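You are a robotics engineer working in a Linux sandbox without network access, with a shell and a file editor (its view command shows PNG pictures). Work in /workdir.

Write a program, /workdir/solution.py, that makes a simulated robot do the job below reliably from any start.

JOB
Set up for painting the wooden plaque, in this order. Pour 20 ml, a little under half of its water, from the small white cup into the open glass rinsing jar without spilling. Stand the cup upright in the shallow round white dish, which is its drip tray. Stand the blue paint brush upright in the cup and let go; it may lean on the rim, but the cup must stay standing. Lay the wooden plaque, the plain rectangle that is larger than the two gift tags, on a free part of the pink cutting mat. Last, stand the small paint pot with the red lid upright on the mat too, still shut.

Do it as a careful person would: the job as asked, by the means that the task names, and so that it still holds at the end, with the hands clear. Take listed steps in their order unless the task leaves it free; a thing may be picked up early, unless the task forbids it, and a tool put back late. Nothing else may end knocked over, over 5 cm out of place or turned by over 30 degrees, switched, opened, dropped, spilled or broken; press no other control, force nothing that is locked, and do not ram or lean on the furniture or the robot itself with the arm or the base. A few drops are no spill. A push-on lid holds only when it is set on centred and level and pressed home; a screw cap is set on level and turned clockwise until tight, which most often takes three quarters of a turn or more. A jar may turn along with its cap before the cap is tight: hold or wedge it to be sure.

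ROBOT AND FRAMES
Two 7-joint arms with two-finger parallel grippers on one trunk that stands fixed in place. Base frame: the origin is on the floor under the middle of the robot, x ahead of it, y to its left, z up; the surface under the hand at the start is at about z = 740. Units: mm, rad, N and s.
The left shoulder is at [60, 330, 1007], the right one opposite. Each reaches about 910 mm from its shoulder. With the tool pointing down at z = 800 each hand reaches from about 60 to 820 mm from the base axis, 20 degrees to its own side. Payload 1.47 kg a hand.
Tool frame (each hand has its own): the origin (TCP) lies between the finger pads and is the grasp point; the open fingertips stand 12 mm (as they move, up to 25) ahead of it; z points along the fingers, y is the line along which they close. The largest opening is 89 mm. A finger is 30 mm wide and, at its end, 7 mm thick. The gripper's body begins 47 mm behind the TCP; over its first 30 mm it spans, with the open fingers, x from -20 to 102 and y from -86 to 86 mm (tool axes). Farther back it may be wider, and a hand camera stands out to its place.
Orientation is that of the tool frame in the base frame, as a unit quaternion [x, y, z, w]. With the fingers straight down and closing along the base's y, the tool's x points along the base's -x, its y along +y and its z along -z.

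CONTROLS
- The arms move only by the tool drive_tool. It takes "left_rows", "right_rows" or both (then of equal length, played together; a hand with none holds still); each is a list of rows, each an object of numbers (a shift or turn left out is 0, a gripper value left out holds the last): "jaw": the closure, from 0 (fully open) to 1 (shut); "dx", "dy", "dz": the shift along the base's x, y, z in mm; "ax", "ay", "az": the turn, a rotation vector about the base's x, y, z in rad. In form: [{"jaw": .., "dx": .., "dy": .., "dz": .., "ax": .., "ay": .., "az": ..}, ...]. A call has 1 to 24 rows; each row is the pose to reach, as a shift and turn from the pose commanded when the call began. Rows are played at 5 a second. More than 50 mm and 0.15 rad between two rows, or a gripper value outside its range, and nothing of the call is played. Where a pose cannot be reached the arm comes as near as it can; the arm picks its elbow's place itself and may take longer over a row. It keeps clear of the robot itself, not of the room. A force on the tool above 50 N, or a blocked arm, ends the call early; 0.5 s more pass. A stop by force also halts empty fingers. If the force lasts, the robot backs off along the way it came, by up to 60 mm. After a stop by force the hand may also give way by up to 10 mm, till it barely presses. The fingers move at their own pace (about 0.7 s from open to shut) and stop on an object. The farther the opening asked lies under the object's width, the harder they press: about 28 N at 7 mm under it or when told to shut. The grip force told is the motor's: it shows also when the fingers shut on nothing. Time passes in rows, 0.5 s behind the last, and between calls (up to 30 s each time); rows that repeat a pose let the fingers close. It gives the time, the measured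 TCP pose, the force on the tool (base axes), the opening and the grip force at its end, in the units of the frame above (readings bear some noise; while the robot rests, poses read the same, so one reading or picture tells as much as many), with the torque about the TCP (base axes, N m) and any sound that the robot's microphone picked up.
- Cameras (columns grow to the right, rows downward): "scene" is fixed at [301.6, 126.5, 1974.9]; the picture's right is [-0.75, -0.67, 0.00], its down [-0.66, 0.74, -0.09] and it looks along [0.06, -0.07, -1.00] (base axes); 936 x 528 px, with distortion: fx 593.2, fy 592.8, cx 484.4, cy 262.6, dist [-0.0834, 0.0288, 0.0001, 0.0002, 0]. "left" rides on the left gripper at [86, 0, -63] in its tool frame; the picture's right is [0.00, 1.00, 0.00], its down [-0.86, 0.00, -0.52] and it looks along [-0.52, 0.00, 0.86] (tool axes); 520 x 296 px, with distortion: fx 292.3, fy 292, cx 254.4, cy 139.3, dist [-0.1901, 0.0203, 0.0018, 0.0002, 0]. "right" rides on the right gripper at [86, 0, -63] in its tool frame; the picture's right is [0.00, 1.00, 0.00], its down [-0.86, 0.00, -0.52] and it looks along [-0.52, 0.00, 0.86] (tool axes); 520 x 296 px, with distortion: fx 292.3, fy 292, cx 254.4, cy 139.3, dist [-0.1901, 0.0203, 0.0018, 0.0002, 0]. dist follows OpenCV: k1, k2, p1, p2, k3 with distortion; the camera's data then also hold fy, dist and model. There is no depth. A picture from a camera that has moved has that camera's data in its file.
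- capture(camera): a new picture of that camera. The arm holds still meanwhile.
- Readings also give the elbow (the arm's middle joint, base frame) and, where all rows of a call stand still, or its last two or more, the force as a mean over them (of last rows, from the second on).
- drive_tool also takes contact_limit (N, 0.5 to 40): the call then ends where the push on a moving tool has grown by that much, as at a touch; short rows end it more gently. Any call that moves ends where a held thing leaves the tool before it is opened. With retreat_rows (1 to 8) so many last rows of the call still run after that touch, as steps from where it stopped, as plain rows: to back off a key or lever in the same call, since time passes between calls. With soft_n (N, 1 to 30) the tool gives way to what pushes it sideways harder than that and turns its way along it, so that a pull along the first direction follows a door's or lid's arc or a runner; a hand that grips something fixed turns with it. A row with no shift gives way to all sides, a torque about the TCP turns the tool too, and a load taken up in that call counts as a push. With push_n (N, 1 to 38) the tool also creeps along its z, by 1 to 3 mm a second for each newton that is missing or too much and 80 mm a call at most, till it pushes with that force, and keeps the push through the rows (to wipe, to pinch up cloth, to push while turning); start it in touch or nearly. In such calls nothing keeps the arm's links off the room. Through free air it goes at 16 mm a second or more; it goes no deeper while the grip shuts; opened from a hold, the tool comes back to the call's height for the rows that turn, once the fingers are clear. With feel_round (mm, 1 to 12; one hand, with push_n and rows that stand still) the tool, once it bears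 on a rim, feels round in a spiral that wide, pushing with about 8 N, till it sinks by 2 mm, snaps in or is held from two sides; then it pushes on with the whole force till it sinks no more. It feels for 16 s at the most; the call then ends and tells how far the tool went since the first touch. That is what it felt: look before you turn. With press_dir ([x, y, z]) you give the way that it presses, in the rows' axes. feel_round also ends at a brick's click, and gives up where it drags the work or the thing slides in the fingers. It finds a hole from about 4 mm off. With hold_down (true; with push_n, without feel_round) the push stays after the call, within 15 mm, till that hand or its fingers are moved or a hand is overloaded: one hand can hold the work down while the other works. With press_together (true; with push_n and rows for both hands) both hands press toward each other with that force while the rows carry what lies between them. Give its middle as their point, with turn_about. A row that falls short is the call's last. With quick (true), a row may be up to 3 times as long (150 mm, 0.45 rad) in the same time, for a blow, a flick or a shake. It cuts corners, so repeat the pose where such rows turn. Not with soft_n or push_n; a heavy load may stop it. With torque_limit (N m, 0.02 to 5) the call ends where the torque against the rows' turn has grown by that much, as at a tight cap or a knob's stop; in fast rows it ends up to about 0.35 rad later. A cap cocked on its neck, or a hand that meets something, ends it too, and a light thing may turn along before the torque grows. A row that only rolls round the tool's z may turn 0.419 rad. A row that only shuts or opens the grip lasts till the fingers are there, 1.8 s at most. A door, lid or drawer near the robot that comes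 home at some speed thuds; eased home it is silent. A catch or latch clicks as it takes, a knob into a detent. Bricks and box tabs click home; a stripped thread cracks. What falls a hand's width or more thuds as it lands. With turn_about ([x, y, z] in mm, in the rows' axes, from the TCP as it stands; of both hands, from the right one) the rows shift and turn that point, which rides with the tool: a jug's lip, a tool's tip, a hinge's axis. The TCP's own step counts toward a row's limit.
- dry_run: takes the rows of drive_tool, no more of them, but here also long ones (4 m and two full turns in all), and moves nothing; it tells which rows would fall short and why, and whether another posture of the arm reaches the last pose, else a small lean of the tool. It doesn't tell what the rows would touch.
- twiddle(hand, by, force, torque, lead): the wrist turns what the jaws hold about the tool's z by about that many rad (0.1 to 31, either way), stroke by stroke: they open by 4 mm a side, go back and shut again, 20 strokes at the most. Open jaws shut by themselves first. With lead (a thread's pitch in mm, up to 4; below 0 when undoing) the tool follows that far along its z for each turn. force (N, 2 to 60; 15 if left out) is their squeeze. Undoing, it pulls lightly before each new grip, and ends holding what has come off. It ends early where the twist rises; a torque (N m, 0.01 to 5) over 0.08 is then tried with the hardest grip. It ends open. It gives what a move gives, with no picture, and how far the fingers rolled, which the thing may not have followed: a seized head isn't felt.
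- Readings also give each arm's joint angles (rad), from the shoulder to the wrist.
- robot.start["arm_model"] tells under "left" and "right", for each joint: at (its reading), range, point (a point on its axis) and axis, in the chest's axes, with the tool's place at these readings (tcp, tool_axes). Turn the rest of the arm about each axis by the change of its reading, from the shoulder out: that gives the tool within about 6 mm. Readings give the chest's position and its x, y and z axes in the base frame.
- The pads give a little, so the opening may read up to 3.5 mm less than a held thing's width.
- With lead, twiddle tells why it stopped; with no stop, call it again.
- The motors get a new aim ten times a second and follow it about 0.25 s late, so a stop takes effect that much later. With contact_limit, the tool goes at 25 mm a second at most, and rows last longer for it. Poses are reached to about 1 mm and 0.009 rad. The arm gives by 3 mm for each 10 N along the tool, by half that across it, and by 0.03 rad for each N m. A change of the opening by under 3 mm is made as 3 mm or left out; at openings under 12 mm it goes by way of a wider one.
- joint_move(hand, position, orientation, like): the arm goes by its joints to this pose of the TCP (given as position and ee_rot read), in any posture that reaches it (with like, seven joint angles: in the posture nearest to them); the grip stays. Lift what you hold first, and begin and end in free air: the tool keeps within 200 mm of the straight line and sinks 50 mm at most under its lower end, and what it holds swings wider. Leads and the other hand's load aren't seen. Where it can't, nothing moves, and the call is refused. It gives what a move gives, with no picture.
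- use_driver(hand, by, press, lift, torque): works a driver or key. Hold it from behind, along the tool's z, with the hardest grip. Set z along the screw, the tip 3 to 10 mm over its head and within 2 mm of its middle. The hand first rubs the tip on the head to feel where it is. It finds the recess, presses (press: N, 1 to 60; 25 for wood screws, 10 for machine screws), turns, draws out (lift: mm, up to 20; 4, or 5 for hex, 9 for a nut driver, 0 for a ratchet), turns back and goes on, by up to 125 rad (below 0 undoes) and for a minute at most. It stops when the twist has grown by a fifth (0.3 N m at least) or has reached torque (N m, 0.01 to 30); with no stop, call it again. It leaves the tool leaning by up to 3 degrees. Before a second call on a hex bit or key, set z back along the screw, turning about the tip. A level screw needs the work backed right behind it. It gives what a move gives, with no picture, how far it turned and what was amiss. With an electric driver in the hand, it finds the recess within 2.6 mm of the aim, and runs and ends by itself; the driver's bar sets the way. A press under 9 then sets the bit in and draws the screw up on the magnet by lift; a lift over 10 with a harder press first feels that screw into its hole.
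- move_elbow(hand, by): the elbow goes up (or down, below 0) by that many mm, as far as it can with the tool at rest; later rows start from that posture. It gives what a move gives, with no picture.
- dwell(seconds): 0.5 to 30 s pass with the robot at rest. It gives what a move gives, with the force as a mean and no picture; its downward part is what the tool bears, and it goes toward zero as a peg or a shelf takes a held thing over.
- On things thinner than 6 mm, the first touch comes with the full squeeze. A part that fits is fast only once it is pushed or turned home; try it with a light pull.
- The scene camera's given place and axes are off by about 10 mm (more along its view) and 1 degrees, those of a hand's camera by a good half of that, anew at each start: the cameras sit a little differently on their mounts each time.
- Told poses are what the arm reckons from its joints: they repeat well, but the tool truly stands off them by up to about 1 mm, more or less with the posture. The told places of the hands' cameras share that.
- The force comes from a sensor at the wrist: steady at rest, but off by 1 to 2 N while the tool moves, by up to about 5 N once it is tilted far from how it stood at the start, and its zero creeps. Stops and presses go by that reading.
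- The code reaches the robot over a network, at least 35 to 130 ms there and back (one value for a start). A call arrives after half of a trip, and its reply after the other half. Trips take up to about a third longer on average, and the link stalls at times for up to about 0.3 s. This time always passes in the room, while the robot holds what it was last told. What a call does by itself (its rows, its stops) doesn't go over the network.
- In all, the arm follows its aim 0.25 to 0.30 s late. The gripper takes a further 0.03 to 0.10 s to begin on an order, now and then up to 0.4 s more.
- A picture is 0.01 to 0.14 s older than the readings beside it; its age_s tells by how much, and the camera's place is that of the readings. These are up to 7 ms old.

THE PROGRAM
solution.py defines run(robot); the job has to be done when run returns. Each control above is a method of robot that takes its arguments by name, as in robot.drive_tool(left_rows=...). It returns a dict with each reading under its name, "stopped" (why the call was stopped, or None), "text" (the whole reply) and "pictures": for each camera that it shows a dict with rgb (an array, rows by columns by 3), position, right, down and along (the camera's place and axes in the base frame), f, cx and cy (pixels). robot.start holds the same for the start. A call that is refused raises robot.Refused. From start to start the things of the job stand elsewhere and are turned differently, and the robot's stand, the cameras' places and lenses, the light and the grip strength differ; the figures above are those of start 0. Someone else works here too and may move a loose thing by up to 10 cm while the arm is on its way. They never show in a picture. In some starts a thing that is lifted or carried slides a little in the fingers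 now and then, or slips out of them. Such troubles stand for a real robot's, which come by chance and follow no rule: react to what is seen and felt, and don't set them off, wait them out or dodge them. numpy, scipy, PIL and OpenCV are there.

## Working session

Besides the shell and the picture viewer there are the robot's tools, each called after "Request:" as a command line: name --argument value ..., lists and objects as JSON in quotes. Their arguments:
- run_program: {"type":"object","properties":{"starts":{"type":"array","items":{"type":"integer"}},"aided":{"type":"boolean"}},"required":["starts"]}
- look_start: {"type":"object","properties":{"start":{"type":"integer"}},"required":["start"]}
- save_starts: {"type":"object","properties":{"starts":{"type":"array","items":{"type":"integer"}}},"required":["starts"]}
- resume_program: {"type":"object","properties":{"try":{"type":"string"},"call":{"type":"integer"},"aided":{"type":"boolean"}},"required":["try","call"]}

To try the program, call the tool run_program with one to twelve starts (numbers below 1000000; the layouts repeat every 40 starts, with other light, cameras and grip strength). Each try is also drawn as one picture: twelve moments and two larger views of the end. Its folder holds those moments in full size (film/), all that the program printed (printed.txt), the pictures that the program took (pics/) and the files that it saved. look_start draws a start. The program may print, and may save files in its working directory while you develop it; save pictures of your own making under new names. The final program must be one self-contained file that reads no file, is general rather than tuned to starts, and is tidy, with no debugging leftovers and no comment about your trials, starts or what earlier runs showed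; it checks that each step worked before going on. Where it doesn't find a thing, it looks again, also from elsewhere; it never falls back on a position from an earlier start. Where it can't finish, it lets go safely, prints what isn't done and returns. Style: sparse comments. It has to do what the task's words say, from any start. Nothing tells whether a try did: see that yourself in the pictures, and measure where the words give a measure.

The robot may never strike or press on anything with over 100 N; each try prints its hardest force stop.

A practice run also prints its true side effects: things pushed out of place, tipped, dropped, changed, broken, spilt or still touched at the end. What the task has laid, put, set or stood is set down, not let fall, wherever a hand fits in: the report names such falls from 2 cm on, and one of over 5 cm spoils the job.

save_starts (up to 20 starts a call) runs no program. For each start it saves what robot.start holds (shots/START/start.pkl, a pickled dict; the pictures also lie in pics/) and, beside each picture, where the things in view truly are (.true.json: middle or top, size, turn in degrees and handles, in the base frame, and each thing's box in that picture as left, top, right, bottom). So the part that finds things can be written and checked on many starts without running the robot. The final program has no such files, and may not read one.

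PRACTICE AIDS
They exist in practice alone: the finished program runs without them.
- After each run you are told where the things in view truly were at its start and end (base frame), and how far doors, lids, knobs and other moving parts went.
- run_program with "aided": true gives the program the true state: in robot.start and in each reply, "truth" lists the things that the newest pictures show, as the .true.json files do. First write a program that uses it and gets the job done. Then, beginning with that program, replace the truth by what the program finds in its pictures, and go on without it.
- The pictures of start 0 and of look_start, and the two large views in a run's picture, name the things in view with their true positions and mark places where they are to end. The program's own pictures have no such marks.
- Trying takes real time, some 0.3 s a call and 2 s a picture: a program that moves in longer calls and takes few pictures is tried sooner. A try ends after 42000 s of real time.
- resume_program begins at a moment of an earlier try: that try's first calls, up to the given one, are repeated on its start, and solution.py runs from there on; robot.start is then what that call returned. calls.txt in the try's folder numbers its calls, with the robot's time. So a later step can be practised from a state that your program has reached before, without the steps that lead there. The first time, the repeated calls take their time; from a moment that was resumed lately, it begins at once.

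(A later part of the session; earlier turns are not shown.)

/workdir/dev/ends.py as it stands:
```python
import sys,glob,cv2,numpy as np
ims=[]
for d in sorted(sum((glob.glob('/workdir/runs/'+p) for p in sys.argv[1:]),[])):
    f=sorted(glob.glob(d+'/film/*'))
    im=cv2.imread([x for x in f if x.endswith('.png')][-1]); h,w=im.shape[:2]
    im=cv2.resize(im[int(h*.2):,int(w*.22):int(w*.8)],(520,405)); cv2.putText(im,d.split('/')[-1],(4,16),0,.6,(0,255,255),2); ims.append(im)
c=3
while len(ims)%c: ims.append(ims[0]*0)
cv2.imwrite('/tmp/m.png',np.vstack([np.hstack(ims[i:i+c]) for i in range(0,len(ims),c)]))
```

```bash
cd /workdir && sed -n 520,960p solution.py
```

```text
    bare = ndimage.binary_closing(np.any([bare_mat(view, points) for view in views], 0), iterations=2)
    room = ndimage.distance_transform_edt(bare) * step
    cells = np.argwhere(room[::2, ::2] > np.linalg.norm(outline, axis=1).min()) * 2
    spots = []
    for angle in angles:
        turned = Rotation.from_rotvec(UP * angle).apply(outline)[:, :2] / step
        margins = ndimage.map_coordinates(room, (cells[:, None] + turned).transpose(2, 0, 1), order=1).min(1)
        spots += [(points[i, j], angle, margin) for (i, j), margin in zip(cells, margins) if margin > 4]
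    return spots


# ---------------------------------------------------------------- moving

class Snag(Exception):
    """Something that keeps a step from going on."""


class OutOfReach(Snag):
    pass


class Moved(Snag):
    pass


class Slipped(Snag):
    def __init__(self, name, place):
        super().__init__(f"the {name} slipped out of the fingers")
        self.name, self.place = name, place


class Pose(namedtuple("Pose", "p yaw lean")):
    """A TCP pose. The camera is on the hand's front; a positive lean points the fingers to the front."""

    @property
    def R(self):
        return (Rotation.from_rotvec(UP * self.yaw).as_matrix() @ np.diag([-1.0, 1, -1])
                @ Rotation.from_rotvec([0, self.lean, 0]).as_matrix())

    @property
    def front(self):
        return -heading(self.yaw)

    def point(self, local):
        return self.p + np.asarray(local) @ self.R.T

    def local(self, point):
        return (point - self.p) @ self.R

    def shifted(self, by):
        return self._replace(p=self.p + by)

    def aside(self, by):
        return self.shifted(by * self.R[:, 1])

    def at_height(self, z):
        return self.shifted(UP * (z - self.p[2]))

    def gap_to(self, other):
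        return np.abs(self.point(np.eye(3) * 100) - other.point(np.eye(3) * 100)).max()


def holding(local, point, yaw, lean):
    """The pose that brings a point of the tool frame to a point of the room."""
    pose = Pose(np.zeros(3), yaw, lean)
    return pose.shifted(point - pose.point(local))


def between(start, goal, step, turn, pivot=np.zeros(3)):
    """Evenly spaced poses up to the goal, along which the pivot goes straight."""
    a, b = (np.r_[pose.point(pivot), pose.yaw, pose.lean] for pose in (start, goal))
    angle = np.hypot(*(b - a)[3:])
    count = int(max((np.linalg.norm((b - a)[:3]) + angle * np.linalg.norm(pivot)) / step, angle / turn)) + 1
    return [holding(pivot, q[:3], *q[3:]) for q in np.linspace(a, b, count + 1)[1:]]


def hand_shape(opening):
    """Points over the fingers, the gripper, its camera and the wrist, in the tool frame."""
    tip, half = tip_ahead(opening), opening / 2
    parts = [box((-15, 0, 15), (side * half, side * (half + thick)), [tip - back])
             for side in (-1, 1) for thick, back in ((7, 0), (11, 20), (22, 40), (36, 55))]
    parts.append(box((-20, 20), np.linspace(-1, 1, 7) * max(60, half + 42), (-47, -77)))
    parts.append(box((60, 102), (-45, 0, 45), (-47, -85)))
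    parts += [circle(12) * 52 + UP * z for z in (-90, -130, -170, -210, -250)]
    return np.concatenate(parts)


def body(name, at, angle):
    """Points over a thing that stands or lies as sighted."""
    if name in ROUND:
        radius, height = ROUND[name]
        return np.concatenate([at + circle(12) * radius - down * UP for down in (0, height)])
    if name == "plaque":
        corners = box(np.linspace(-0.5, 0.5, 4), (-0.5, 0.5), (-1, 0)) * PLAQUE
    else:
        corners = box(np.linspace(-0.5, 0.5, 9) * BRUSH_LENGTH, (-5, 5), (-4, 4))
    return at + Rotation.from_rotvec(UP * angle).apply(corners)


def clearance(points, posts):
    """The least gap between points and upright cylinders, given as rows of x, y, top and radius."""
    beside = np.linalg.norm(points[:, None, :2] - posts[:, :2], axis=-1) - posts[:, 3]
    return np.maximum(beside, points[:, None, 2] - posts[:, 2]).min()


Load = namedtuple("Load", "name shape width source")


class Hand:
    def __init__(self, robot, side):
        start = robot.start
        self.robot, self.side, self.sign = robot, side, 1 if side == "left" else -1
        self.pose, self.load, self.mount = Pose(np.zeros(3), 0.0, 0.0), None, None
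        self.read(start)
        camera = View(start["pictures"][side])
        self.eye, self.axes = (camera.p - self.pose.p) @ self.R, self.R.T @ camera.R
        self.shoulder = start["chest position"] + np.dot(start["arm_model"][side]["point"][0], start["chest axes"])
        self.rest = Pose(self.shoulder + [230, self.sign * 250, 50], self.sign * rad(110), 0.0)
        self.ready = Pose(self.shoulder + [340, self.sign * -60, 40], self.sign * rad(75), 0.0)

    def place(self, p, R):
        turn = wrapped(np.arctan2(-R[0, 1], R[1, 1]) - self.pose.yaw)
        self.pose, self.R = Pose(np.array(p, float), self.pose.yaw + turn, np.arctan2(R[2, 0], -R[2, 2])), R

    def read(self, reply):
        self.place(reply[self.side + "_position"], Rotation.from_quat(reply[self.side + "_ee_rot"]).as_matrix())
        self.opening = reply[self.side + "_width"]

    def rows(self, poses):
        rows, turn = [], np.zeros(3)
        for pose in poses:
            short = Rotation.from_matrix(pose.R @ self.R.T).as_rotvec()
            lap = 2 * np.pi * short / max(np.linalg.norm(short), 1e-9)
            turn = min((short + k * lap for k in (-1, 0, 1)), key=lambda v: np.linalg.norm(v - turn))
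            rows.append(dict(zip(("dx", "dy", "dz", "ax", "ay", "az"), np.r_[pose.p - self.pose.p, turn].tolist())))
        return {self.side + "_rows": rows}

    def can_follow(self, poses):
        path = [pose for a, b in zip([self.pose, *poses], poses) for pose in between(a, b, 400, 0.9)]
        try:
            return "would fall short" not in self.robot.dry_run(**self.rows(path))["text"]
        except self.robot.Refused:
            return False

    def follow(self, path, touch=None):
        """Play the poses. With a touch force, tells whether a touch ended them."""
        options = {"contact_limit": touch} if touch else {}
        for first in range(0, len(path), 24):
            part = path[first:first + 24]
            reply = self.robot.drive_tool(**self.rows(part), **options)
            self.read(reply)
            if self.load and not self.grips(self.load.width):
                load, self.load = self.load, None
                raise Slipped(load.name, self.pose.point(load.shape.mean(0)))
            if reply["stopped"]:
                if touch:
                    return True
                raise Snag(f"the {self.side} arm was stopped: {reply['stopped']}")
            if self.pose.gap_to(part[-1]) > 7:
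                raise Snag(f"the {self.side} arm fell short")
        return False

    def move(self, *goals, step=None, touch=None, pivot=np.zeros(3)):
        gentle = self.load and self.load.name == "cup"
        step, turn = step or (20 if gentle else 30 if self.load else 44), 0.08 if gentle else 0.125
        path = [pose for a, b in zip([self.pose, *goals], goals) for pose in between(a, b, step, turn, pivot)]
        return self.follow(path, touch)

    def feel_down(self, pose):
        """Down to about a pose, gently at the last; gives how far above it the touch came, or None."""
        self.move(pose.at_height(self.pose.p[2]))
        if self.move(pose.shifted(8 * UP), step=10, touch=4) or self.move(pose.shifted(-6 * UP), step=2.5, touch=3):
            return self.pose.p[2] - pose.p[2]
        return None

    def open_to(self, opening):
        jaw = float(np.clip(1 - opening / FULL_OPENING, 0, 1))
        self.read(self.robot.drive_tool(**{self.side + "_rows": [{"jaw": jaw}]}))

    def grips(self, width):
        return width - 5.5 < self.opening < width + 4

    def fold(self, pose):
        """Through free air to a pose, into a posture with the elbow high and the joints mid-range."""
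        bearing = self.bearing(pose.p)
        like = np.array([-self.sign * bearing, 0, 0, 2.0, 0, 1.4, self.sign * (pose.yaw - bearing) - np.pi])
        reply = self.robot.joint_move(hand=self.side, position=pose.p.tolist(), like=like.tolist(),
                                      orientation=Rotation.from_matrix(pose.R).as_quat().tolist())
        self.pose = pose
        self.read(reply)

    def straighten(self):
        """Take out any sideways tilt that a stop has left."""
        self.read(self.robot.dwell(seconds=0.5))
        turn = Rotation.from_matrix(self.pose.R @ self.R.T).as_rotvec()
        count = int(np.linalg.norm(turn) / 0.1 + 0.85)
        if count:
            rows = [dict(zip(("ax", "ay", "az"), row.tolist())) for row in np.linspace(0, turn, count + 1)[1:]]
            self.read(self.robot.drive_tool(**{self.side + "_rows": rows}))

    def bearing(self, place):
        return np.arctan2(place[1] - self.shoulder[1], place[0] - self.shoulder[0])

    def view(self, masked=True):
        picture = self.robot.capture(camera=self.side)["pictures"][self.side]
        view = View(picture) if self.mount is None else View(picture, self.mount)
        eye, axes = view.told
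        self.place(eye - axes @ self.axes.T @ self.eye, axes @ self.axes.T)
        if masked:
            view.hide_fingers(self.pose.p, self.R, self.opening, 9 if self.mount is None else 1.5)
            if self.load:
                view.hide(self.pose.point(self.load.shape))
        return view

    def looking(self, target, distance, yaw, lean):
        return holding(self.eye + self.axes[:, 2] * distance, target, yaw, lean)

    def shape(self, opening=None):
        shape = hand_shape(opening or self.opening)
        return np.concatenate([shape, self.load.shape]) if self.load else shape

    def stretch(self, pose):
        return np.linalg.norm(pose.point([0, 0, -WRIST]) - self.shoulder)

    def reaches(self, place, yaw, lean):
        """Whether a load can be held over a place, leaning to either side."""
        return min(self.stretch(Pose(place + 75 * UP, yaw, side * lean)) for side in (-1, 1)) < REACH - 12

    def room(self, poses, shape, posts):
        """The least gap that the poses leave to the posts; none if they overstretch the arm."""
        if max(map(self.stretch, poses)) > REACH:
            return 0.0
        return min(clearance(pose.point(shape), posts) for pose in poses)

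    def strain(self, pose):
        """How awkward a pose is: stretched or cramped, near an end of the wrist's range, or far from the present."""
        twist = self.sign * (pose.yaw - self.bearing(pose.p))
        return (max(abs(self.stretch(pose) - 460) - 170, 0) / 3 + 15 * max(abs(twist - np.pi) - 2.3, 0)
                + 2 * abs(twist - 1.6) + 3 * abs(pose.yaw - self.pose.yaw))

    def yaws(self, place, phase=0.0, period=rad(15)):
        """The yaws of a period that the wrist may manage at a place."""
        middle = self.bearing(place) + self.sign * np.pi
        yaws = phase + period * np.arange(-60, 61)
        return yaws[np.abs(yaws - middle) < np.pi + 0.3]


# ---------------------------------------------------------------- the job

class Job:
    def __init__(self, robot):
        self.robot = robot
        self.hands = self.left, self.right = Hand(robot, "left"), Hand(robot, "right")
        self.leads = {name: [] for name in NAMES}
        self.base = dict.fromkeys(NAMES, TABLE)
        self.mat, self.tried = np.empty((0, 3)), []
        self.handle = self.depth_before = self.first_rim = None
        self.poured, self.aim, self.brush_in_cup = 0.0, AMOUNT, False

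    def other(self, hand):
        return self.left if hand is self.right else self.right

    def held(self):
        return [hand.load.name for hand in self.hands if hand.load]

    # Knowing where things are

    def note(self, view, names=NAMES):
        """Take in what a view shows; gives the things that it shows for sure."""
        sure = {}
        for name in names:
            if name not in self.held() and not (name == "brush" and self.brush_in_cup):
                sightings = find(view, name, self.base[name])
                if sightings and sightings[0].score > SURE[name] and view.grain_size(sightings[0].at) < 1.7:
                    sure[name], self.leads[name] = sightings[0], sightings[:1]
                elif not self.known(name):
                    doubtful = [s._replace(score=min(s.score, SURE[name])) for s in sightings]
                    self.leads[name] = sorted(self.leads[name] + doubtful, key=lambda s: -s.score)
        return sure

    def known(self, name):
        return next((lead for lead in self.leads[name] if lead.score > SURE[name]), None)

    def posts(self, hand, without=()):
        """What a hand has to keep clear of, as upright cylinders."""
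        posts = [[*self.other(hand).pose.p[:2], np.inf, 125]]
        for name, leads in self.leads.items():
            if leads and name not in (*without, *self.held()):
                at, angle, _ = leads[0]
                if name in ROUND:
                    posts.append([*at, ROUND[name].radius])
                else:
                    runs, radius = ((-20, 20), 38) if name == "plaque" else (range(-85, 86, 17), 8)
                    posts += [[*(at + run * heading(angle)), radius] for run in runs]
        if self.handle is not None:
            posts += [[*point, 12] for point in self.handle]
        return np.array(posts)

    def survey(self, hand):
        """Look over the hand's side of the table from several sides, which also calibrates its camera."""
        self.begin(hand)
        views = []
        for farther in (0, 40):
            for x, y, distance, yaw, lean in SURVEY:
                target = np.array([x + farther, hand.sign * y, TABLE])
                pose = hand.looking(target, distance, hand.sign * rad(yaw), rad(lean))
                if hand.can_follow([pose]):
                    hand.move(pose)
                    views.append(hand.view())
            mount = calibrate(views)
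            if mount is not None:
                break
        else:
            raise Snag(f"the {hand.side} camera's pictures don't agree")
        hand.mount, points = mount, plane_grid(WORK_AREA, TABLE + MAT_TOP, 10.0)
        for view in views:
            view.correct(mount)
            self.note(view)
            self.mat = np.concatenate([self.mat, points[bare_mat(view, points)]])

    def look(self, hand, target, distance, lean=rad(20), keep_off=()):
        """A view of a place, past any load. If the arm allows, at this lean and away from the given yaws."""
        leans = [hand.pose.lean] if self.held() == ["cup"] else lean + rad([0, 15, 30])
        choices = list(product([hand.pose.yaw, *hand.yaws(target, period=rad(30))], leans))
        aside = 0.25 * distance * (self.held() == ["brush"])
        costs = [450 * lean + 300 * any(abs(wrapped(yaw - off)) < 1 for off in keep_off) for yaw, lean in choices]
        self.approach(hand, [[hand.looking(target, distance, *choice).aside(aside)] for choice in choices], costs)
        return hand.view()

    def locate(self, hand, name):
        """A fresh, close sighting: first where the thing was last seen, then all over the table."""
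        for target, distance in self.places_to_look(hand, name):
            try:
                sure = self.note(self.look(hand, target, distance))
                if name in sure and (distance > CLOSE or np.linalg.norm((sure[name].at - target)[:2]) > 50):
                    sure = self.note(self.look(hand, sure[name].at, CLOSE))
            except OutOfReach:
                continue
            if name in sure:
                return sure[name]
        raise (Snag if hand.load else OutOfReach)(f"the {hand.side} hand does not find the {name}")

    def recall(self, hand, name):
        return self.known(name) or self.locate(hand, name)

    def places_to_look(self, hand, name):
        tried = []

        def leads():
            for lead in self.leads[name][:1 if hand.load else 4]:
                if all(np.linalg.norm(lead.at - at) > 40 for at in tried):
                    tried.append(lead.at)
                    yield from ((lead.at, distance) for distance in (CLOSE, FAR))

        yield from leads()
        self.leads[name] = [lead._replace(score=0.0) for lead in self.leads[name][:1]]
        if not hand.load:
            self.note(View(self.robot.capture(camera="scene")["pictures"]["scene"]), [name])
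            yield from leads()
            last = tried[0] if tried else hand.pose.p
            grid = box((280, 520), hand.sign * np.arange(-170, 600, 160), [TABLE])
            for target in sorted(grid, key=lambda at: np.linalg.norm(at - last)):
                yield target, FAR
            yield from leads()

    # Getting about

    def route(self, hand, goal, then=()):
        """A way up, across and down to the goal that clears the known things and that the arm can follow."""
        start, shape, posts = hand.pose, hand.shape(), self.posts(hand)
        middle = Pose(*((a + b) / 2 for a, b in zip(start, goal)))
        floor = CRUISE if not hand.load and np.linalg.norm((goal.p - start.p)[:2]) > 60 else TABLE
        for low in sorted({max(pose.p[2], floor) for pose in (start, goal)}, reverse=True):
            for via in ([], [middle.shifted(110 * heading(hand.bearing(middle.p)))]):
                for z in np.arange(low, low + 260, 10):
                    legs = [pose.at_height(max(z, pose.p[2])) for pose in (start, *via, goal)]
                    shapes = (pose.point(shape) for a, b in zip(legs, legs[1:]) for pose in between(a, b, 25, 0.25))
                    if all(clearance(points, posts) > 12 and points[:, 2].min() > TABLE + 15 for points in shapes):
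                        way = [pose for pose in legs if min(np.linalg.norm(pose.p - e.p) for e in (start, goal)) > 2]
                        if hand.can_follow([*way, goal, *then]):
                            return [*way, goal]
                        break
        return None

    def approach(self, hand, plans, costs=None, shape=None, without=()):
        """Of several lists of poses, pick a roomy, easy and little tried one, and go to its first pose."""
        shape, posts = hand.shape() if shape is None else shape, self.posts(hand, without)
        ranked = []
        for k, plan in enumerate(plans):
            gap = hand.room(plan, shape, posts)
            if gap > 1:
                cost = (costs[k] if costs else 0) + 10 * sum(plan[0].gap_to(pose) < 12 for pose in self.tried)
                ranked.append((cost + hand.strain(plan[0]) + 3 * max(25 - gap, 0), k))
        for _, k in sorted(ranked)[:24]:
            way = self.route(hand, plans[k][0], plans[k][1:])
            if way:
                self.tried.append(plans[k][0])
                hand.move(*way)
                return plans[k]
        raise OutOfReach(f"the {hand.side} hand has no free way")

    def withdraw(self, hand, goal):
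        if np.linalg.norm(hand.pose.p - goal.p) > 10:
            if hand.pose.p[2] < FREE_AIR:
                inward = hand.ready.p - hand.pose.p
                plans = [[hand.pose._replace(lean=lean).shifted(share * inward).at_height(FREE_AIR + 5)]
                         for share in (0, 0.3, 0.6, 1) for lean in (hand.pose.lean, 0.0)]
                self.approach(hand, plans, [20 * k for k in range(len(plans))])
            hand.fold(goal)

    def begin(self, hand):
        """Start a step with the other hand out of the way and this one in an easy posture."""
        self.withdraw(self.other(hand), self.other(hand).rest)
        self.withdraw(hand, hand.ready)

    # Taking and leaving

    def grasps(self, hand, name, seen, anyhow=False, least_lean=0):
        """The poses in which a thing can be taken, each with a cost."""
        leans = [lean for lean in REACHING_LEANS if lean >= least_lean][:2]
        if name == "cup":
            return [(holding([0, 0, 6], seen.at - 26 * UP, yaw, CUP_LEAN), 0) for yaw in hand.yaws(seen.at)]
        if name == "pot":
            return [(Pose(seen.at - 10 * UP, yaw, rad(lean)), lean) for lean in leans for yaw in hand.yaws(seen.at)]
        if name == "plaque":
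            period, choices = np.pi, product((0, -20, 20, -36, 36), leans + [-20] * (least_lean <= 20), [0])
        elif anyhow:
            period, choices = np.pi, product((0, -35, 35, -65, 65), (0, 20, -20), [0])
        else:
            period, choices = 2 * np.pi, product((-5, -20), (30, 20), (0, -7, 7, -14, 14))
        foot, choices = np.r_[seen.at[:2], self.base[name]], np.array(list(choices))
        return [(holding([-15 * np.sign(lean), 0, tip_ahead(OPENING[name])], foot + along * heading(seen.angle),
                         yaw, rad(lean)), np.abs([along, lean, skew] - choices[0]) @ [1, 1, 3])
                for along, lean, skew in choices for yaw in hand.yaws(foot, seen.angle + np.pi + rad(skew), period)]

    def hover_over(self, hand, name, seen, **style):
        """Go above a grasp and see that the thing is still there; gives the grasp and the latest sighting."""
        seen_twice = False
        for _ in range(4):
            grasps, costs = zip(*self.grasps(hand, name, seen, **style))
            without = (name, "dish") if self.base[name] > TABLE + 5 else (name,)
```

```bash
cd /workdir && sed -n 960,1382p solution.py
```

```text
            without = (name, "dish") if self.base[name] > TABLE + 5 else (name,)
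            _, grasp = self.approach(hand, [[g.shifted(HOVER[name] * UP), g] for g in grasps], costs,
                                     hand_shape(OPENING[name]), without)
            fresh = self.note(hand.view(), [name]).get(name)
            if fresh and np.linalg.norm(fresh.at - seen.at) < 8:
                turn = wrapped(2 * (fresh.angle - seen.angle)) / 2
                if abs(turn) < rad(6):
                    return grasp._replace(yaw=grasp.yaw + turn).shifted(fresh.at - seen.at), fresh
            if seen_twice and not fresh:
                return grasp, seen
            before, seen = seen, self.locate(hand, name)
            seen_twice = np.linalg.norm(seen.at - before.at) < 4
        raise Snag(f"the {name} is not where it was seen")

    def take(self, hand, name, seen, **style):
        """Shut the fingers on a thing, without lifting it; gives the middle of its top."""
        grasp, seen = self.hover_over(hand, name, seen, **style)
        hand.open_to(OPENING[name])
        if name in ROUND:
            hand.move(grasp.at_height(hand.pose.p[2]))
            for above in (45, 0):
                if hand.move(grasp.shifted(above * UP), step=15, touch=4):
                    raise Snag(f"the hand met something on its way to the {name}")
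                if name == "cup":
                    self.confirm(hand, name, seen.at)
        else:
            above = hand.feel_down(grasp)
            if above is None or above > 5:
                raise Snag(f"the fingertips did not find the table beside the {name}")
            hand.move(hand.pose.shifted(UP * (tip_ahead(WIDTH[name]) - tip_ahead(OPENING[name]) + 1)))
        hand.open_to(WIDTH[name] - 9)
        if not hand.grips(WIDTH[name]):
            raise Snag(f"the fingers missed the {name}")
        centre = seen.at - hand.R[:, 1] * hand.pose.local(seen.at)[1]
        hand.load = Load(name, hand.pose.local(body(name, centre, hand.pose.yaw)), WIDTH[name], hand.pose)
        return centre

    def confirm(self, hand, name, at):
        """The middle of a round thing's top, which may be partly hidden; it has to be where it was seen."""
        centre, share = fit_rim(hand.view(), name, at)
        if share < 0.25 or np.linalg.norm(centre - at) > 6:
            raise Moved(f"the {name} is not where it was seen")
        return centre

    def bring_to(self, hand, name, plan):
        """Carry the load to a round thing. The plan gives the arguments of an approach to the thing's top."""
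        for again in range(4):
            seen = self.locate(hand, name) if again else self.recall(hand, name)
            yaw = self.approach(hand, *plan(seen.at))[0].yaw
            try:
                return self.confirm(hand, name, seen.at), yaw
            except Moved as snag:
                self.setback(snag)
        raise Snag(f"the {name} does not stay where it is seen")

    def lower(self, hand, pose, slack):
        """Lower the load till it rests, which has to be about where the pose says."""
        above = hand.feel_down(pose)
        if above is None or above > slack:
            raise Snag(f"the {hand.load.name} did not come to rest at the right height")

    def release(self, hand, way=UP):
        name, hand.load = hand.load.name, None
        hand.open_to(min(WIDTH[name] + 20, OPENING[name]))
        hand.move(hand.pose.shifted(60 * way), step=20)
        hand.open_to(FULL_OPENING)

    def move_to(self, hand, centre, places, period):
        """Set a thing just taken down at one of the places: a cost, the middle of its top and a yaw, up to a period."""
        name, top, lean = hand.load.name, hand.pose.local(centre), hand.pose.lean
        hand.move(hand.pose.shifted(CARRY * UP), step=15)
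        poses, costs = zip(*[(holding(top, at, yaw, lean), cost)
                             for cost, at, angle in places for yaw in hand.yaws(at, angle, period)])
        _, goal = self.approach(hand, [[pose.shifted(CARRY * UP), pose] for pose in poses], costs,
                                hand_shape(WIDTH[name] + 18))
        self.lower(hand, goal, 30)
        self.leads[name] = [Sighting(goal.point(top), goal.yaw, 1.0)]
        self.release(hand)

    def recover(self, hand):
        """Put any load back where it came from and get the hand clear."""
        hand.straighten()
        if hand.load:
            source = hand.load.source
            self.approach(hand, [[source.shifted(45 * UP)]], without=NAMES)
            hand.move(source.shifted(-7 * UP), step=5, touch=3)
            self.release(hand)
        elif hand.pose.p[2] < CRUISE - 30:
            hand.open_to(hand.opening + 12)
            hand.move(hand.pose.at_height(CRUISE - 25), step=20)
        if hand.opening < FULL_OPENING - 4:
            hand.open_to(FULL_OPENING)
        self.withdraw(hand, hand.rest)

    # The cup

    def read_level(self, hand, seen):
        """The depth of the water below the rim of the standing cup."""
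        depths = []
        for lean in (0, 10, 5):
            view = self.look(hand, seen.at, 135, rad(lean))
            fresh = self.note(view, ["cup"]).get("cup")
            if fresh:
                away = fresh.at - view.p
                spokes = heading(np.arctan2(away[1], away[0]) + np.linspace(-0.65, 0.65, 60))
                depths.append(water_depth(view, fresh.at, UP, spokes))
            seen = fresh or self.locate(hand, "cup")
            depths = [depth for depth in depths if depth]
            if len(depths) > 1 and abs(depths[-1] - depths[-2]) < 1.5:
                return np.mean(depths[-2:]), seen
        raise Snag("the water level in the cup is unclear")

    def cup_in_hand(self, hand, most):
        """The middle of the held cup's rim in the tool frame, and the lean of the hand at which it is upright.
        As it slides the cup may swivel about the fingertips, by so much at the most."""
        view, frame = hand.view(masked=False), Pose(np.zeros(3), 0.0, CUP_LEAN).R.T
        rim, share = fit_held_rim(view, hand.R @ frame, hand.pose.point(hand.load.shape[:12].mean(0)))
        rim = hand.pose.local(rim)
        if self.first_rim is None:
            self.first_rim = rim
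        back, _, up = (rim - self.first_rim) @ frame
        if share < 0.25 or abs(back / CUP_LEVER) > most or abs(up) > 14:
            raise Snag("the cup shifted in the fingers")
        upright = Pose(np.zeros(3), 0.0, CUP_LEAN - min(back, abs(up)) / CUP_LEVER)
        hand.load = hand.load._replace(shape=upright.local(body("cup", upright.point(rim), 0.0)))
        return rim, upright.lean

    def lift_cup(self, hand, seen):
        self.take(hand, "cup", seen)
        self.first_rim = None
        self.cup_in_hand(hand, POUR_SWIVEL)
        hand.move(hand.pose.shifted(CARRY * UP), step=11)

    def tip_cup(self, hand, depth):
        """Tilt the cup about its lip, low over the middle of the jar, and right it again.
        The last drops run back along the cup, so the lip moves forward for them."""
        def lip_over(jar, yaw, angle, beyond=POUR_AIM):
            lip = rim + ROUND["cup"].radius * np.array([np.cos(upright), 0, np.sin(upright)])
            wall = min(ROUND["cup"].height, (JAR_NECK + beyond) / max(np.sin(angle), 0.1))
            return holding(lip, jar - beyond * heading(yaw) + (wall * np.cos(angle) + 6) * UP, yaw, upright - angle)

        def plan(jar):
            low = np.r_[jar[:2], TABLE + CARRY - 6]
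            return [[lip_over(low + 60 * heading(yaw), yaw, 0.0), lip_over(jar, yaw, 0.0), lip_over(jar, yaw, tilt)]
                    for yaw in hand.yaws(jar)], None, None, ["jar"]

        tilt = tilt_to_pour(self.aim - self.poured, depth)
        rim, upright = self.cup_in_hand(hand, POUR_SWIVEL)
        jar, yaw = self.bring_to(hand, "jar", plan)
        hand.move(hand.pose.at_height(lip_over(jar, yaw, 0.0).p[2] + 8))
        jar = self.confirm(hand, "jar", jar)
        rim, upright = self.cup_in_hand(hand, POUR_SWIVEL)
        try:
            hand.move(*[lip_over(jar, yaw, angle) for angle in np.linspace(0, DRY_TILT, 8)])
            self.confirm(hand, "jar", jar)
            rim, upright = self.cup_in_hand(hand, POUR_SWIVEL)
            rows = np.arange(POUR_ROWS[-1]) + 1
            angles = np.interp(rows, POUR_ROWS, (DRY_TILT, tilt, tilt, DRY_TILT))
            beyonds = np.interp(rows, POUR_ROWS[1:3], (POUR_AIM, DRIP_AIM))
            self.depth_before, self.aim = depth, self.aim + TOP_UP
            hand.follow([lip_over(jar, yaw, angle, beyond) for angle, beyond in zip(angles, beyonds)])
        finally:
            angles = np.arange(upright - hand.pose.lean, 0, -rad(7))[1:]
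            hand.follow([lip_over(jar, yaw, angle, DRIP_AIM) for angle in (*angles, 0.0)])

    def stand_cup(self, hand):
        def standing(dish, yaw):
            return holding(rim, np.r_[dish[:2], TABLE + DISH_FLOOR + ROUND["cup"].height], yaw, upright)

        def plan(dish):
            poses = [standing(dish, yaw) for yaw in hand.yaws(dish)]
            return [[pose.shifted(50 * UP), pose] for pose in poses], None, hand.shape(60), ["dish"]

        rim, upright = self.cup_in_hand(hand, CARRY_SWIVEL)
        dish, yaw = self.bring_to(hand, "dish", plan)
        rim, upright = self.cup_in_hand(hand, CARRY_SWIVEL)
        self.lower(hand, standing(dish, yaw), 12)
        self.confirm(hand, "dish", dish)
        self.base["cup"], self.leads["cup"] = TABLE + DISH_FLOOR, [Sighting(standing(dish, yaw).point(rim), 0.0, 1.0)]
        self.release(hand)
        return self.locate(hand, "cup")

    def off_dish(self, cup):
        return np.linalg.norm((cup.at - self.leads["dish"][0].at)[:2])

    def pour_and_stand(self, hand):
        self.begin(hand)
        for name in ("jar", "dish"):
            self.recall(hand, name)
        cup = self.locate(hand, "cup")
        base = TABLE + DISH_FLOOR * (self.off_dish(cup) < ROUND["dish"].radius)
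        if base != self.base["cup"]:
            self.base["cup"] = base
            cup = self.locate(hand, "cup")
        for _ in range(4):
            depth, cup = self.read_level(hand, cup)
            if self.depth_before is not None:
                self.poured += ML_PER_MM * (depth - self.depth_before)
                self.depth_before = None
            short = self.poured < AMOUNT - SHORTFALL
            if not short and self.off_dish(cup) < 15:
                return
            self.lift_cup(hand, cup)
            if short:
                self.tip_cup(hand, depth)
            cup = self.stand_cup(hand)
        raise Snag("too little water left the cup")

    # The brush

    def brush_in_hand(self, hand, pinch, axis):
        """The held brush's tip in the tool frame; it may have slid along its axis, but not swivelled."""
        ends, score = brush_marks(hand.view(masked=False), hand.pose.point(pinch), hand.R @ axis,
                                  np.arange(-20.0, 130.0, 0.5))
        length = ends.mean() + (BRUSH_HEAD + BRISTLES) / 2
        if score < 0.45 or length < 75 or abs(ends[1] - ends[0] - (BRUSH_HEAD - BRISTLES)) > 3:
            raise Snag("the brush shifted in the fingers")
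        return pinch + length * axis

    def shift_brush(self, hand):
        """Lay the brush, which lies badly for the right hand, a little way off among the other things."""
        self.begin(hand)
        seen = self.locate(hand, "brush")
        points = np.concatenate([body(name, *lead[:2]) for name in NAMES if (lead := self.known(name))])
        posts, shape = self.posts(self.right, ["brush"])[1:], hand_shape(OPENING["brush"])
        moves = [(np.linalg.norm(shift) / 4 + 15 * abs(turn), seen.at + shift, turn)
                 for shift in box(*[range(-140, 141, 28)] * 2, [0]) for turn in rad(np.arange(-150, 181, 30))
                 if turn or np.linalg.norm(shift) > 50]

        def suits(place):
            brush = body("brush", *place[:2])
            return (np.all((brush > points.min(0) - 1) & (brush < points.max(0) + 1)) and clearance(brush, posts) > 25
                    and any(self.right.room([grasp.shifted(130 * UP), grasp], shape, posts) > 15
                            for grasp, cost in self.grasps(self.right, "brush", place) if not cost))

        places = list(islice((move for move in sorted(moves, key=lambda move: move[0])
                              if suits(seen._replace(at=move[1], angle=seen.angle + move[2]))), 16))
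        if not places:
            raise Snag("there is no better place for the brush")
        centre = self.take(hand, "brush", seen, anyhow=True)
        self.move_to(hand, centre, [(cost, at, hand.pose.yaw + turn) for cost, at, turn in places], 2 * np.pi)

    def take_brush(self):
        self.begin(self.right)
        self.recall(self.right, "cup")
        seen, self.handle = self.locate(self.right, "brush"), None
        return self.take(self.right, "brush", seen)

    def stand_brush(self, helper):
        def tip_at(rim, yaw, ahead, above):
            return holding(tip, rim - ahead * heading(yaw) + above * UP, yaw, BRUSH_SLANT - pitch)

        def plan(rim):
            yaws, pots = hand.yaws(rim), [lead.at for lead in self.leads["pot"][:1]]
            costs = [sum(max(170 - np.linalg.norm((rim + 70 * heading(yaw) - pot)[:2]), 0) / 3 for pot in pots)
                     for yaw in yaws]
            plans = [[tip_at(rim, yaw, 55, 14).aside(40), tip_at(rim, yaw, 9, 3 - CUP_DEPTH)] for yaw in yaws]
            return plans, costs, hand_shape(OPENING["brush"])

        hand = self.right
        if self.handle is not None and self.brush_stands():
            return
        try:
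            centre = self.take_brush()
        except OutOfReach:
            self.shift_brush(helper)
            centre = self.take_brush()
        axis, middle, pitch = hand.pose.front @ hand.R, hand.pose.local(centre), np.pi / 2 - hand.pose.lean
        pinch = middle + axis * (-9 - middle[0]) / axis[0]
        hand.move(hand.pose.shifted(30 * UP), step=15)
        tip = self.brush_in_hand(hand, pinch, axis)
        rim, yaw = self.bring_to(hand, "cup", plan)
        tip = self.brush_in_hand(hand, pinch, axis)
        hand.move(tip_at(rim, yaw, -4, 14), step=15)
        try:
            hand.move(tip_at(rim, yaw, 9, 3 - CUP_DEPTH), step=5, touch=3)
            if hand.pose.point(tip)[2] > rim[2] - 40:
                raise Snag("the brush met something on its way into the cup")
            self.confirm(hand, "cup", rim)
        except Snag:
            hand.move(tip_at(rim, yaw, -4, 20), step=10)
            raise
        self.handle = rim + np.linspace(0, 115, 6)[:, None] * (UP + 0.55 * heading(yaw))
        self.leads["brush"] = []
        self.release(hand, -hand.R[:, 2])
        if not self.brush_stands():
            raise Snag("the brush is not standing in the cup")

    def brush_stands(self):
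        """Whether views from two sides show the cup upright with the brush in it. Seen end on it loses its colour."""
        hand, rim = self.right, self.leads["cup"][0].at
        views, yaws = [self.look(hand, rim + 30 * UP, 290, rad(10))], []
        for _ in range(4):
            yaws.append(hand.pose.yaw)
            views.append(self.look(hand, rim + 30 * UP, 290, rad(10), yaws))
            fitted, share = max((fit_rim(view, "cup", rim) for view in views), key=lambda fit: fit[1])
            line, score = standing_brush(views, fitted)
            self.brush_in_cup = share > 0.5 and score > 0.5
            if self.brush_in_cup:
                self.handle = line[8:]
                break
        return self.brush_in_cup

    # The mat

    def spots_on_mat(self, hand, name):
        """The best free places for a thing, with room all round and near the arm, and the lean that reaches them."""
        if len(self.mat) < 100:
            self.survey(hand)
        if len(self.mat) < 100:
            raise OutOfReach(f"the {hand.side} hand does not find the mat")
        target = np.median(self.mat, 0) - [40, 0, 0]
        views = [self.look(hand, target, FAR, rad(15))]
        views.append(self.look(hand, target, FAR, rad(15), [hand.pose.yaw]))
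        if name == "plaque":
            outline, angles = plaque_outline(0.0, 6)[0].reshape(-1, 3), rad(np.arange(0, 180, 10))
            outline = np.concatenate([outline, box((-0.5, 0.5), (-0.5, 0.5), [0]) * PLAQUE])
        else:
            outline, angles = circle(20) * ROUND[name].radius, [hand.bearing(target)]
        spots = free_spots(views, outline, angles)
        if not spots:
            self.mat = self.mat[:0]
            raise Snag(f"the mat has no room for the {name}")
        rated = [(2 * max(22 - margin, 0) + np.linalg.norm(at - hand.shoulder) / 15, at, angle)
                 for at, angle, margin in spots]
        best = {}
        for (cost, at, angle), lean in product(sorted(rated, key=lambda spot: spot[0]), REACHING_LEANS):
            kept = best.get(lean, [])
            if len(kept) < 8 and all(np.linalg.norm(at - spot[1]) > 25 for spot in kept):
                if hand.reaches(at, angle, rad(lean)):
                    best[lean] = [*kept, (cost, at, angle)]
        if not best:
            raise OutOfReach(f"the {hand.side} hand does not reach a free part of the mat")
        lean = min(best, key=lambda lean: best[lean][0][0] + lean / 2)
        return best[lean], lean

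    def put_on_mat(self, hand, name):
        self.begin(hand)
        spots, lean = self.spots_on_mat(hand, name)
        centre = self.take(hand, name, self.locate(hand, name), least_lean=lean)
        height = (centre[2] - self.base[name]) * UP
        self.move_to(hand, centre, [(cost, at + height, angle) for cost, at, angle in spots],
                     np.pi if name == "plaque" else rad(30))
        self.base[name] = TABLE + MAT_TOP
        if not self.on_mat(hand, name):
            raise Snag(f"the {name} is not on a free part of the mat")

    def on_mat(self, hand, name):
        """Whether a close view shows the thing the right way up with bare mat all round it."""
        view = self.look(hand, self.leads[name][0].at, CLOSE)
        seen = self.note(view, [name]).get(name)
        if not seen:
            return False
        if name == "plaque":
            points, normals = plaque_outline(seen.angle, 12)
            ring = (points + 4 * normals).reshape(-1, 3)
        else:
            ring = circle(48) * (ROUND[name].radius + 4)
        ring += np.r_[seen.at[:2], TABLE + MAT_TOP]
        view.hide(body(name, seen.at, seen.angle))
        return bare_mat(view, ring).sum() >= max(0.85 * np.isfinite(view.sample(ring, "red")).sum(), 12)

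    # The whole

    def setback(self, snag):
        print(f"Setback: {snag}")
        if isinstance(snag, Slipped):
            last = self.leads[snag.name][0]
            self.leads[snag.name] = [Sighting(np.r_[snag.place[:2], last.at[2]], last.angle, 0.0)]

    def review(self, hand):
        """See that what was done earlier still holds, and redo what doesn't."""
        self.begin(self.right)
        if not self.brush_stands():
            self.stand_brush(hand)
        self.begin(self.left)
        for name in ("plaque", "pot"):
            if not self.on_mat(self.left, name):
                self.put_on_mat(self.left, name)

    def attempt(self, step, hand, *arguments, tries=8):
        """Do a step. After a setback start it afresh, with the other hand if this one can't get there."""
        self.tried = []
        for left in reversed(range(tries)):
            try:
                if hand.mount is None:
                    self.survey(hand)
                return step(hand, *arguments)
            except (Snag, self.robot.Refused) as snag:
                self.setback(snag)
                self.clear_up()
                if not left:
                    raise
                if isinstance(snag, OutOfReach):
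                    hand = self.other(hand)

    def clear_up(self):
        for hand in sorted(self.hands, key=lambda hand: not hand.load):
            for _ in range(3):
                try:
                    self.recover(hand)
                    break
                except (Snag, self.robot.Refused) as snag:
                    self.setback(snag)


def run(robot):
    job = Job(robot)
    steps = [("looking over the table", job.begin, job.left),
             ("pouring 20 ml and standing the cup in the dish", job.pour_and_stand, job.right),
             ("standing the brush in the cup", job.stand_brush, job.right),
             ("laying the plaque on the mat", job.put_on_mat, job.left, "plaque"),
             ("standing the pot on the mat", job.put_on_mat, job.left, "pot"),
             ("checking that it all holds", job.review, job.right)]
    try:
        while steps:
            job.attempt(*steps[0][1:])
            steps.pop(0)
        print(f"Done; about {job.poured:.1f} ml poured.")
    except (Snag, robot.Refused):
        print("Not done: " + ", ".join(what for what, *_ in steps))
    finally:
        job.clear_up()
```

Request:
run_program --starts '[30,31,32,33,34]'

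```text
start 30: the program ran to its end; ended at 286 s after 216 calls; force stops 0; side effects: none; picture: runs/039_start30/film.png
truly, at the start (base frame, mm): cup of clean water middle [249.0, -410.0, 770.0], turned -38.0 degrees; rinsing jar middle [337.0, -174.0, 782.0], turned 3.0 degrees; bead dish middle [402.0, -299.0, 752.0], turned 86.0 degrees; paint brush middle [224.0, -180.0, 745.0], turned 112.0 degrees; water cup top [249.0, -410.0, 744.0], turned -38.0 degrees; wooden plaque middle [225.0, 51.0, 743.0], turned 82.0 degrees; pink cutting mat top [650.0, 250.0, 742.0], turned -90.0 degrees; paint pot middle [410.0, -50.0, 760.0], turned -90.0 degrees; paint pot lid middle [410.0, -50.0, 776.0], turned -90.0 degrees; glue stick cap middle [655.0, -115.0, 816.0], turned -90.0 degrees; paper strip middle [550.0, -14.0, 740.0], its own corners [[452.0, 22.0, 740.0], [645.0, -60.0, 740.0], [649.0, -51.0, 740.0], [456.0, 31.0, 740.0]], 100% lying open; paper folding stick middle [535.0, -125.0, 743.0], turned -4.0 degrees; glue stick middle [655.0, -115.0, 778.0], turned -90.0 degrees; wooden gift tag middle [510.0, -345.0, 741.0], turned -85.0 degrees; wooden gift tag middle [515.0, -250.0, 741.0], turned -96.0 degrees; eraser middle [650.0, -190.0, 745.0], turned -22.0 degrees
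truly, at the end (base frame, mm): cup of clean water middle [402.0, -300.0, 778.0], turned -8.0 degrees; rinsing jar middle [337.0, -174.0, 782.0], turned 3.0 degrees; bead dish middle [402.0, -299.0, 752.0], turned 86.0 degrees; paint brush middle [390.0, -323.0, 836.0], turned 61.0 degrees; water cup top [402.0, -300.0, 752.0], turned -8.0 degrees; wooden plaque middle [567.0, 87.0, 745.0], turned 180.0 degrees; pink cutting mat top [650.0, 250.0, 742.0], turned -90.0 degrees; paint pot middle [538.0, 369.0, 762.0], turned -112.0 degrees; perforated card middle [545.0, 685.0, 742.0], its own corners [[467.0, 782.0, 740.0], [474.0, 582.0, 740.0], [624.0, 588.0, 740.0], [617.0, 787.0, 740.0]], 100% lying open; paint pot lid middle [538.0, 369.0, 778.0], turned -112.0 degrees; wooden gift tag middle [510.0, -345.0, 741.0], turned -85.0 degrees
truly, parts that move: punch drawer slides from 0 (shut) to 92 (open) mm: 0 at the start, 0 to 0 on the way, 0 at the end; circle punch ram slides from 0 (shut) to 4 (open) mm: -0 at the start, -0 to -0 on the way, -0 at the end
Done; about 20.7 ml poured.

start 31: the program ran to its end; ended at 284 s after 219 calls; force stops 0; side effects: none; picture: runs/039_start31/film.png
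truly, at the start (base frame, mm): cup of clean water middle [361.0, -230.0, 770.0], turned -168.0 degrees; rinsing jar middle [273.0, -258.0, 782.0], turned 136.0 degrees; bead dish middle [295.0, -382.0, 752.0], turned -175.0 degrees; paint brush middle [292.0, 151.0, 745.0], turned -151.0 degrees; water cup top [361.0, -230.0, 744.0], turned -168.0 degrees; wooden plaque middle [311.0, 46.0, 743.0], turned -8.0 degrees; pink cutting mat top [700.0, 250.0, 742.0], turned -90.0 degrees; paint pot middle [460.0, -50.0, 760.0], turned -90.0 degrees; paint pot lid middle [460.0, -50.0, 776.0], turned -90.0 degrees; wooden gift tag middle [565.0, -250.0, 741.0], turned -96.0 degrees; wooden gift tag middle [560.0, -345.0, 741.0], turned -85.0 degrees; paper strip middle [600.0, -14.0, 740.0], its own corners [[502.0, 22.0, 740.0], [695.0, -60.0, 740.0], [699.0, -51.0, 740.0], [506.0, 31.0, 740.0]], 100% lying open; paper folding stick middle [585.0, -125.0, 743.0], turned -4.0 degrees; glue stick cap middle [705.0, -115.0, 816.0], turned -90.0 degrees
truly, at the end (base frame, mm): cup of clean water middle [294.0, -382.0, 778.0], turned 116.0 degrees; rinsing jar middle [273.0, -258.0, 782.0], turned 136.0 degrees; bead dish middle [295.0, -382.0, 752.0], turned -175.0 degrees; paint brush middle [277.0, -401.0, 836.0], turned 46.0 degrees; water cup top [294.0, -382.0, 752.0], turned 116.0 degrees; wooden plaque middle [618.0, 88.0, 745.0], turned 0.0 degrees; pink cutting mat top [700.0, 250.0, 742.0], turned -90.0 degrees; paint pot middle [735.0, 76.0, 762.0], turned -80.0 degrees
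truly, parts that move: corner rounder button slides from 0 (shut) to 8 (open) mm: -0 at the start, -0 to -0 on the way, -0 at the end
Done; about 20.1 ml poured.

start 32: the program ran to its end; ended at 319 s after 240 calls; force stops 0; side effects: none; picture: runs/039_start32/film.png
truly, at the start (base frame, mm): cup of clean water middle [237.0, -220.0, 770.0], turned -4.0 degrees; rinsing jar middle [266.0, -116.0, 782.0], turned 177.0 degrees; bead dish middle [420.0, -250.0, 752.0], turned -90.0 degrees; paint brush middle [236.0, 34.0, 745.0], turned -131.0 degrees; water cup top [237.0, -220.0, 744.0], turned -4.0 degrees; wooden plaque middle [418.0, 238.0, 743.0], turned 118.0 degrees; pink cutting mat top [650.0, 250.0, 742.0], turned -90.0 degrees; paint pot middle [410.0, -50.0, 760.0], turned -90.0 degrees; paint pot lid middle [410.0, -50.0, 776.0], turned -90.0 degrees; wooden gift tag middle [515.0, -250.0, 741.0], turned -96.0 degrees; wooden gift tag middle [510.0, -345.0, 741.0], turned -85.0 degrees; paper folding stick middle [535.0, -125.0, 743.0], turned -4.0 degrees; glue stick cap middle [655.0, -115.0, 816.0], turned -90.0 degrees; glue stick middle [655.0, -115.0, 778.0], turned -90.0 degrees; eraser middle [650.0, -190.0, 745.0], turned -22.0 degrees; paper strip middle [550.0, -14.0, 740.0], its own corners [[452.0, 22.0, 740.0], [645.0, -60.0, 740.0], [649.0, -51.0, 740.0], [456.0, 31.0, 740.0]], 100% lying open
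truly, at the end (base frame, mm): cup of clean water middle [421.0, -250.0, 778.0], turned -2.0 degrees; rinsing jar middle [266.0, -116.0, 782.0], turned 177.0 degrees; bead dish middle [420.0, -250.0, 752.0], turned -90.0 degrees; paint brush middle [443.0, -262.0, 835.0], turned 152.0 degrees; wooden plaque middle [567.0, 91.0, 745.0], turned -180.0 degrees; pink cutting mat top [650.0, 250.0, 742.0], turned -90.0 degrees; paint pot middle [535.0, 368.0, 762.0], turned -111.0 degrees; perforated card middle [545.0, 685.0, 742.0], its own corners [[467.0, 782.0, 740.0], [474.0, 582.0, 740.0], [624.0, 588.0, 740.0], [617.0, 787.0, 740.0]], 100% lying open; paint pot lid middle [535.0, 368.0, 778.0], turned -111.0 degrees
truly, parts that move: corner rounder button slides from 0 (shut) to 8 (open) mm: -0 at the start, -0 to -0 on the way, -0 at the end; punch drawer slides from 0 (shut) to 92 (open) mm: 0 at the start, 0 to 0 on the way, 0 at the end; circle punch ram slides from 0 (shut) to 4 (open) mm: -0 at the start, -0 to -0 on the way, -0 at the end
Setback: the fingers missed the brush
Done; about 20.5 ml poured.

start 33: the program ran to its end; ended at 286 s after 216 calls; force stops 0; side effects: none; picture: runs/039_start33/film.png
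truly, at the start (base frame, mm): cup of clean water middle [272.0, -316.0, 770.0], turned 113.0 degrees; rinsing jar middle [388.0, -145.0, 782.0], turned -26.0 degrees; bead dish middle [451.0, -413.0, 752.0], turned -13.0 degrees; paint brush middle [298.0, 86.0, 745.0], turned 109.0 degrees; water cup top [272.0, -316.0, 744.0], turned 113.0 degrees; wooden plaque middle [306.0, 269.0, 743.0], turned 127.0 degrees; pink cutting mat top [700.0, 300.0, 742.0], turned -90.0 degrees; paint pot middle [460.0, 0.0, 760.0], turned -90.0 degrees; paint pot lid middle [460.0, 0.0, 776.0], turned -90.0 degrees; paper strip middle [600.0, 36.0, 740.0], its own corners [[502.0, 72.0, 740.0], [695.0, -10.0, 740.0], [699.0, -1.0, 740.0], [506.0, 81.0, 740.0]], 100% lying open; paper folding stick middle [585.0, -75.0, 743.0], turned -4.0 degrees
truly, at the end (base frame, mm): cup of clean water middle [451.0, -413.0, 778.0], turned 114.0 degrees; rinsing jar middle [388.0, -145.0, 782.0], turned -26.0 degrees; bead dish middle [451.0, -413.0, 752.0], turned -13.0 degrees; paint brush middle [458.0, -437.0, 836.0], turned 105.0 degrees; water cup top [451.0, -413.0, 752.0], turned 114.0 degrees; wooden plaque middle [618.0, 140.0, 745.0], turned 180.0 degrees; pink cutting mat top [700.0, 300.0, 742.0], turned -90.0 degrees; paint pot middle [734.0, 124.0, 762.0], turned -106.0 degrees
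truly, parts that move: corner rounder button slides from 0 (shut) to 8 (open) mm: -0 at the start, -0 to -0 on the way, -0 at the end
Done; about 20.7 ml poured.

start 34: the program ran to its end; ended at 289 s after 216 calls; force stops 0; side effects: none; picture: runs/039_start34/film.png
truly, at the start (base frame, mm): cup of clean water middle [391.0, -253.0, 770.0], turned 145.0 degrees; rinsing jar middle [331.0, 27.0, 782.0], turned 49.0 degrees; bead dish middle [470.0, -150.0, 752.0], turned -90.0 degrees; paint brush middle [308.0, 141.0, 745.0], turned -149.0 degrees; water cup top [391.0, -253.0, 744.0], turned 145.0 degrees; wooden plaque middle [273.0, 417.0, 743.0], turned 3.0 degrees; pink cutting mat top [700.0, 350.0, 742.0], turned -90.0 degrees; paint pot middle [460.0, 50.0, 760.0], turned -90.0 degrees; paint pot lid middle [460.0, 50.0, 776.0], turned -90.0 degrees; paper strip middle [600.0, 86.0, 740.0], its own corners [[502.0, 122.0, 740.0], [695.0, 40.0, 740.0], [699.0, 49.0, 740.0], [506.0, 131.0, 740.0]], 100% lying open; wooden gift tag middle [565.0, -150.0, 741.0], turned -96.0 degrees; wooden gift tag middle [560.0, -245.0, 741.0], turned -85.0 degrees; paper folding stick middle [585.0, -25.0, 743.0], turned -4.0 degrees; glue stick cap middle [705.0, -15.0, 816.0], turned -90.0 degrees
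truly, at the end (base frame, mm): cup of clean water middle [470.0, -151.0, 778.0], turned 144.0 degrees; rinsing jar middle [331.0, 27.0, 782.0], turned 49.0 degrees; bead dish middle [470.0, -150.0, 752.0], turned -90.0 degrees; paint brush middle [493.0, -162.0, 836.0], turned 151.0 degrees; water cup top [470.0, -151.0, 752.0], turned 144.0 degrees; wooden plaque middle [618.0, 192.0, 745.0], turned 0.0 degrees; pink cutting mat top [700.0, 350.0, 742.0], turned -90.0 degrees; paint pot middle [586.0, 468.0, 762.0], turned -101.0 degrees; paint pot lid middle [586.0, 468.0, 778.0], turned -101.0 degrees
truly, parts that move: punch drawer slides from 0 (shut) to 92 (open) mm: 0 at the start, 0 to 0 on the way, 0 at the end; circle punch ram slides from 0 (shut) to 4 (open) mm: -0 at the start, -0 to -0 on the way, -0 at the end
Done; about 20.0 ml poured.
```

```bash
cd /workdir && md5sum solution.py && python dev/ends.py '039*' && ls runs | tail -8
```

```text
43785c15dcf02fb8e25989c84c6fa07c  solution.py
038_start25
038_start29
038_start65
039_start30
039_start31
039_start32
039_start33
039_start34
```

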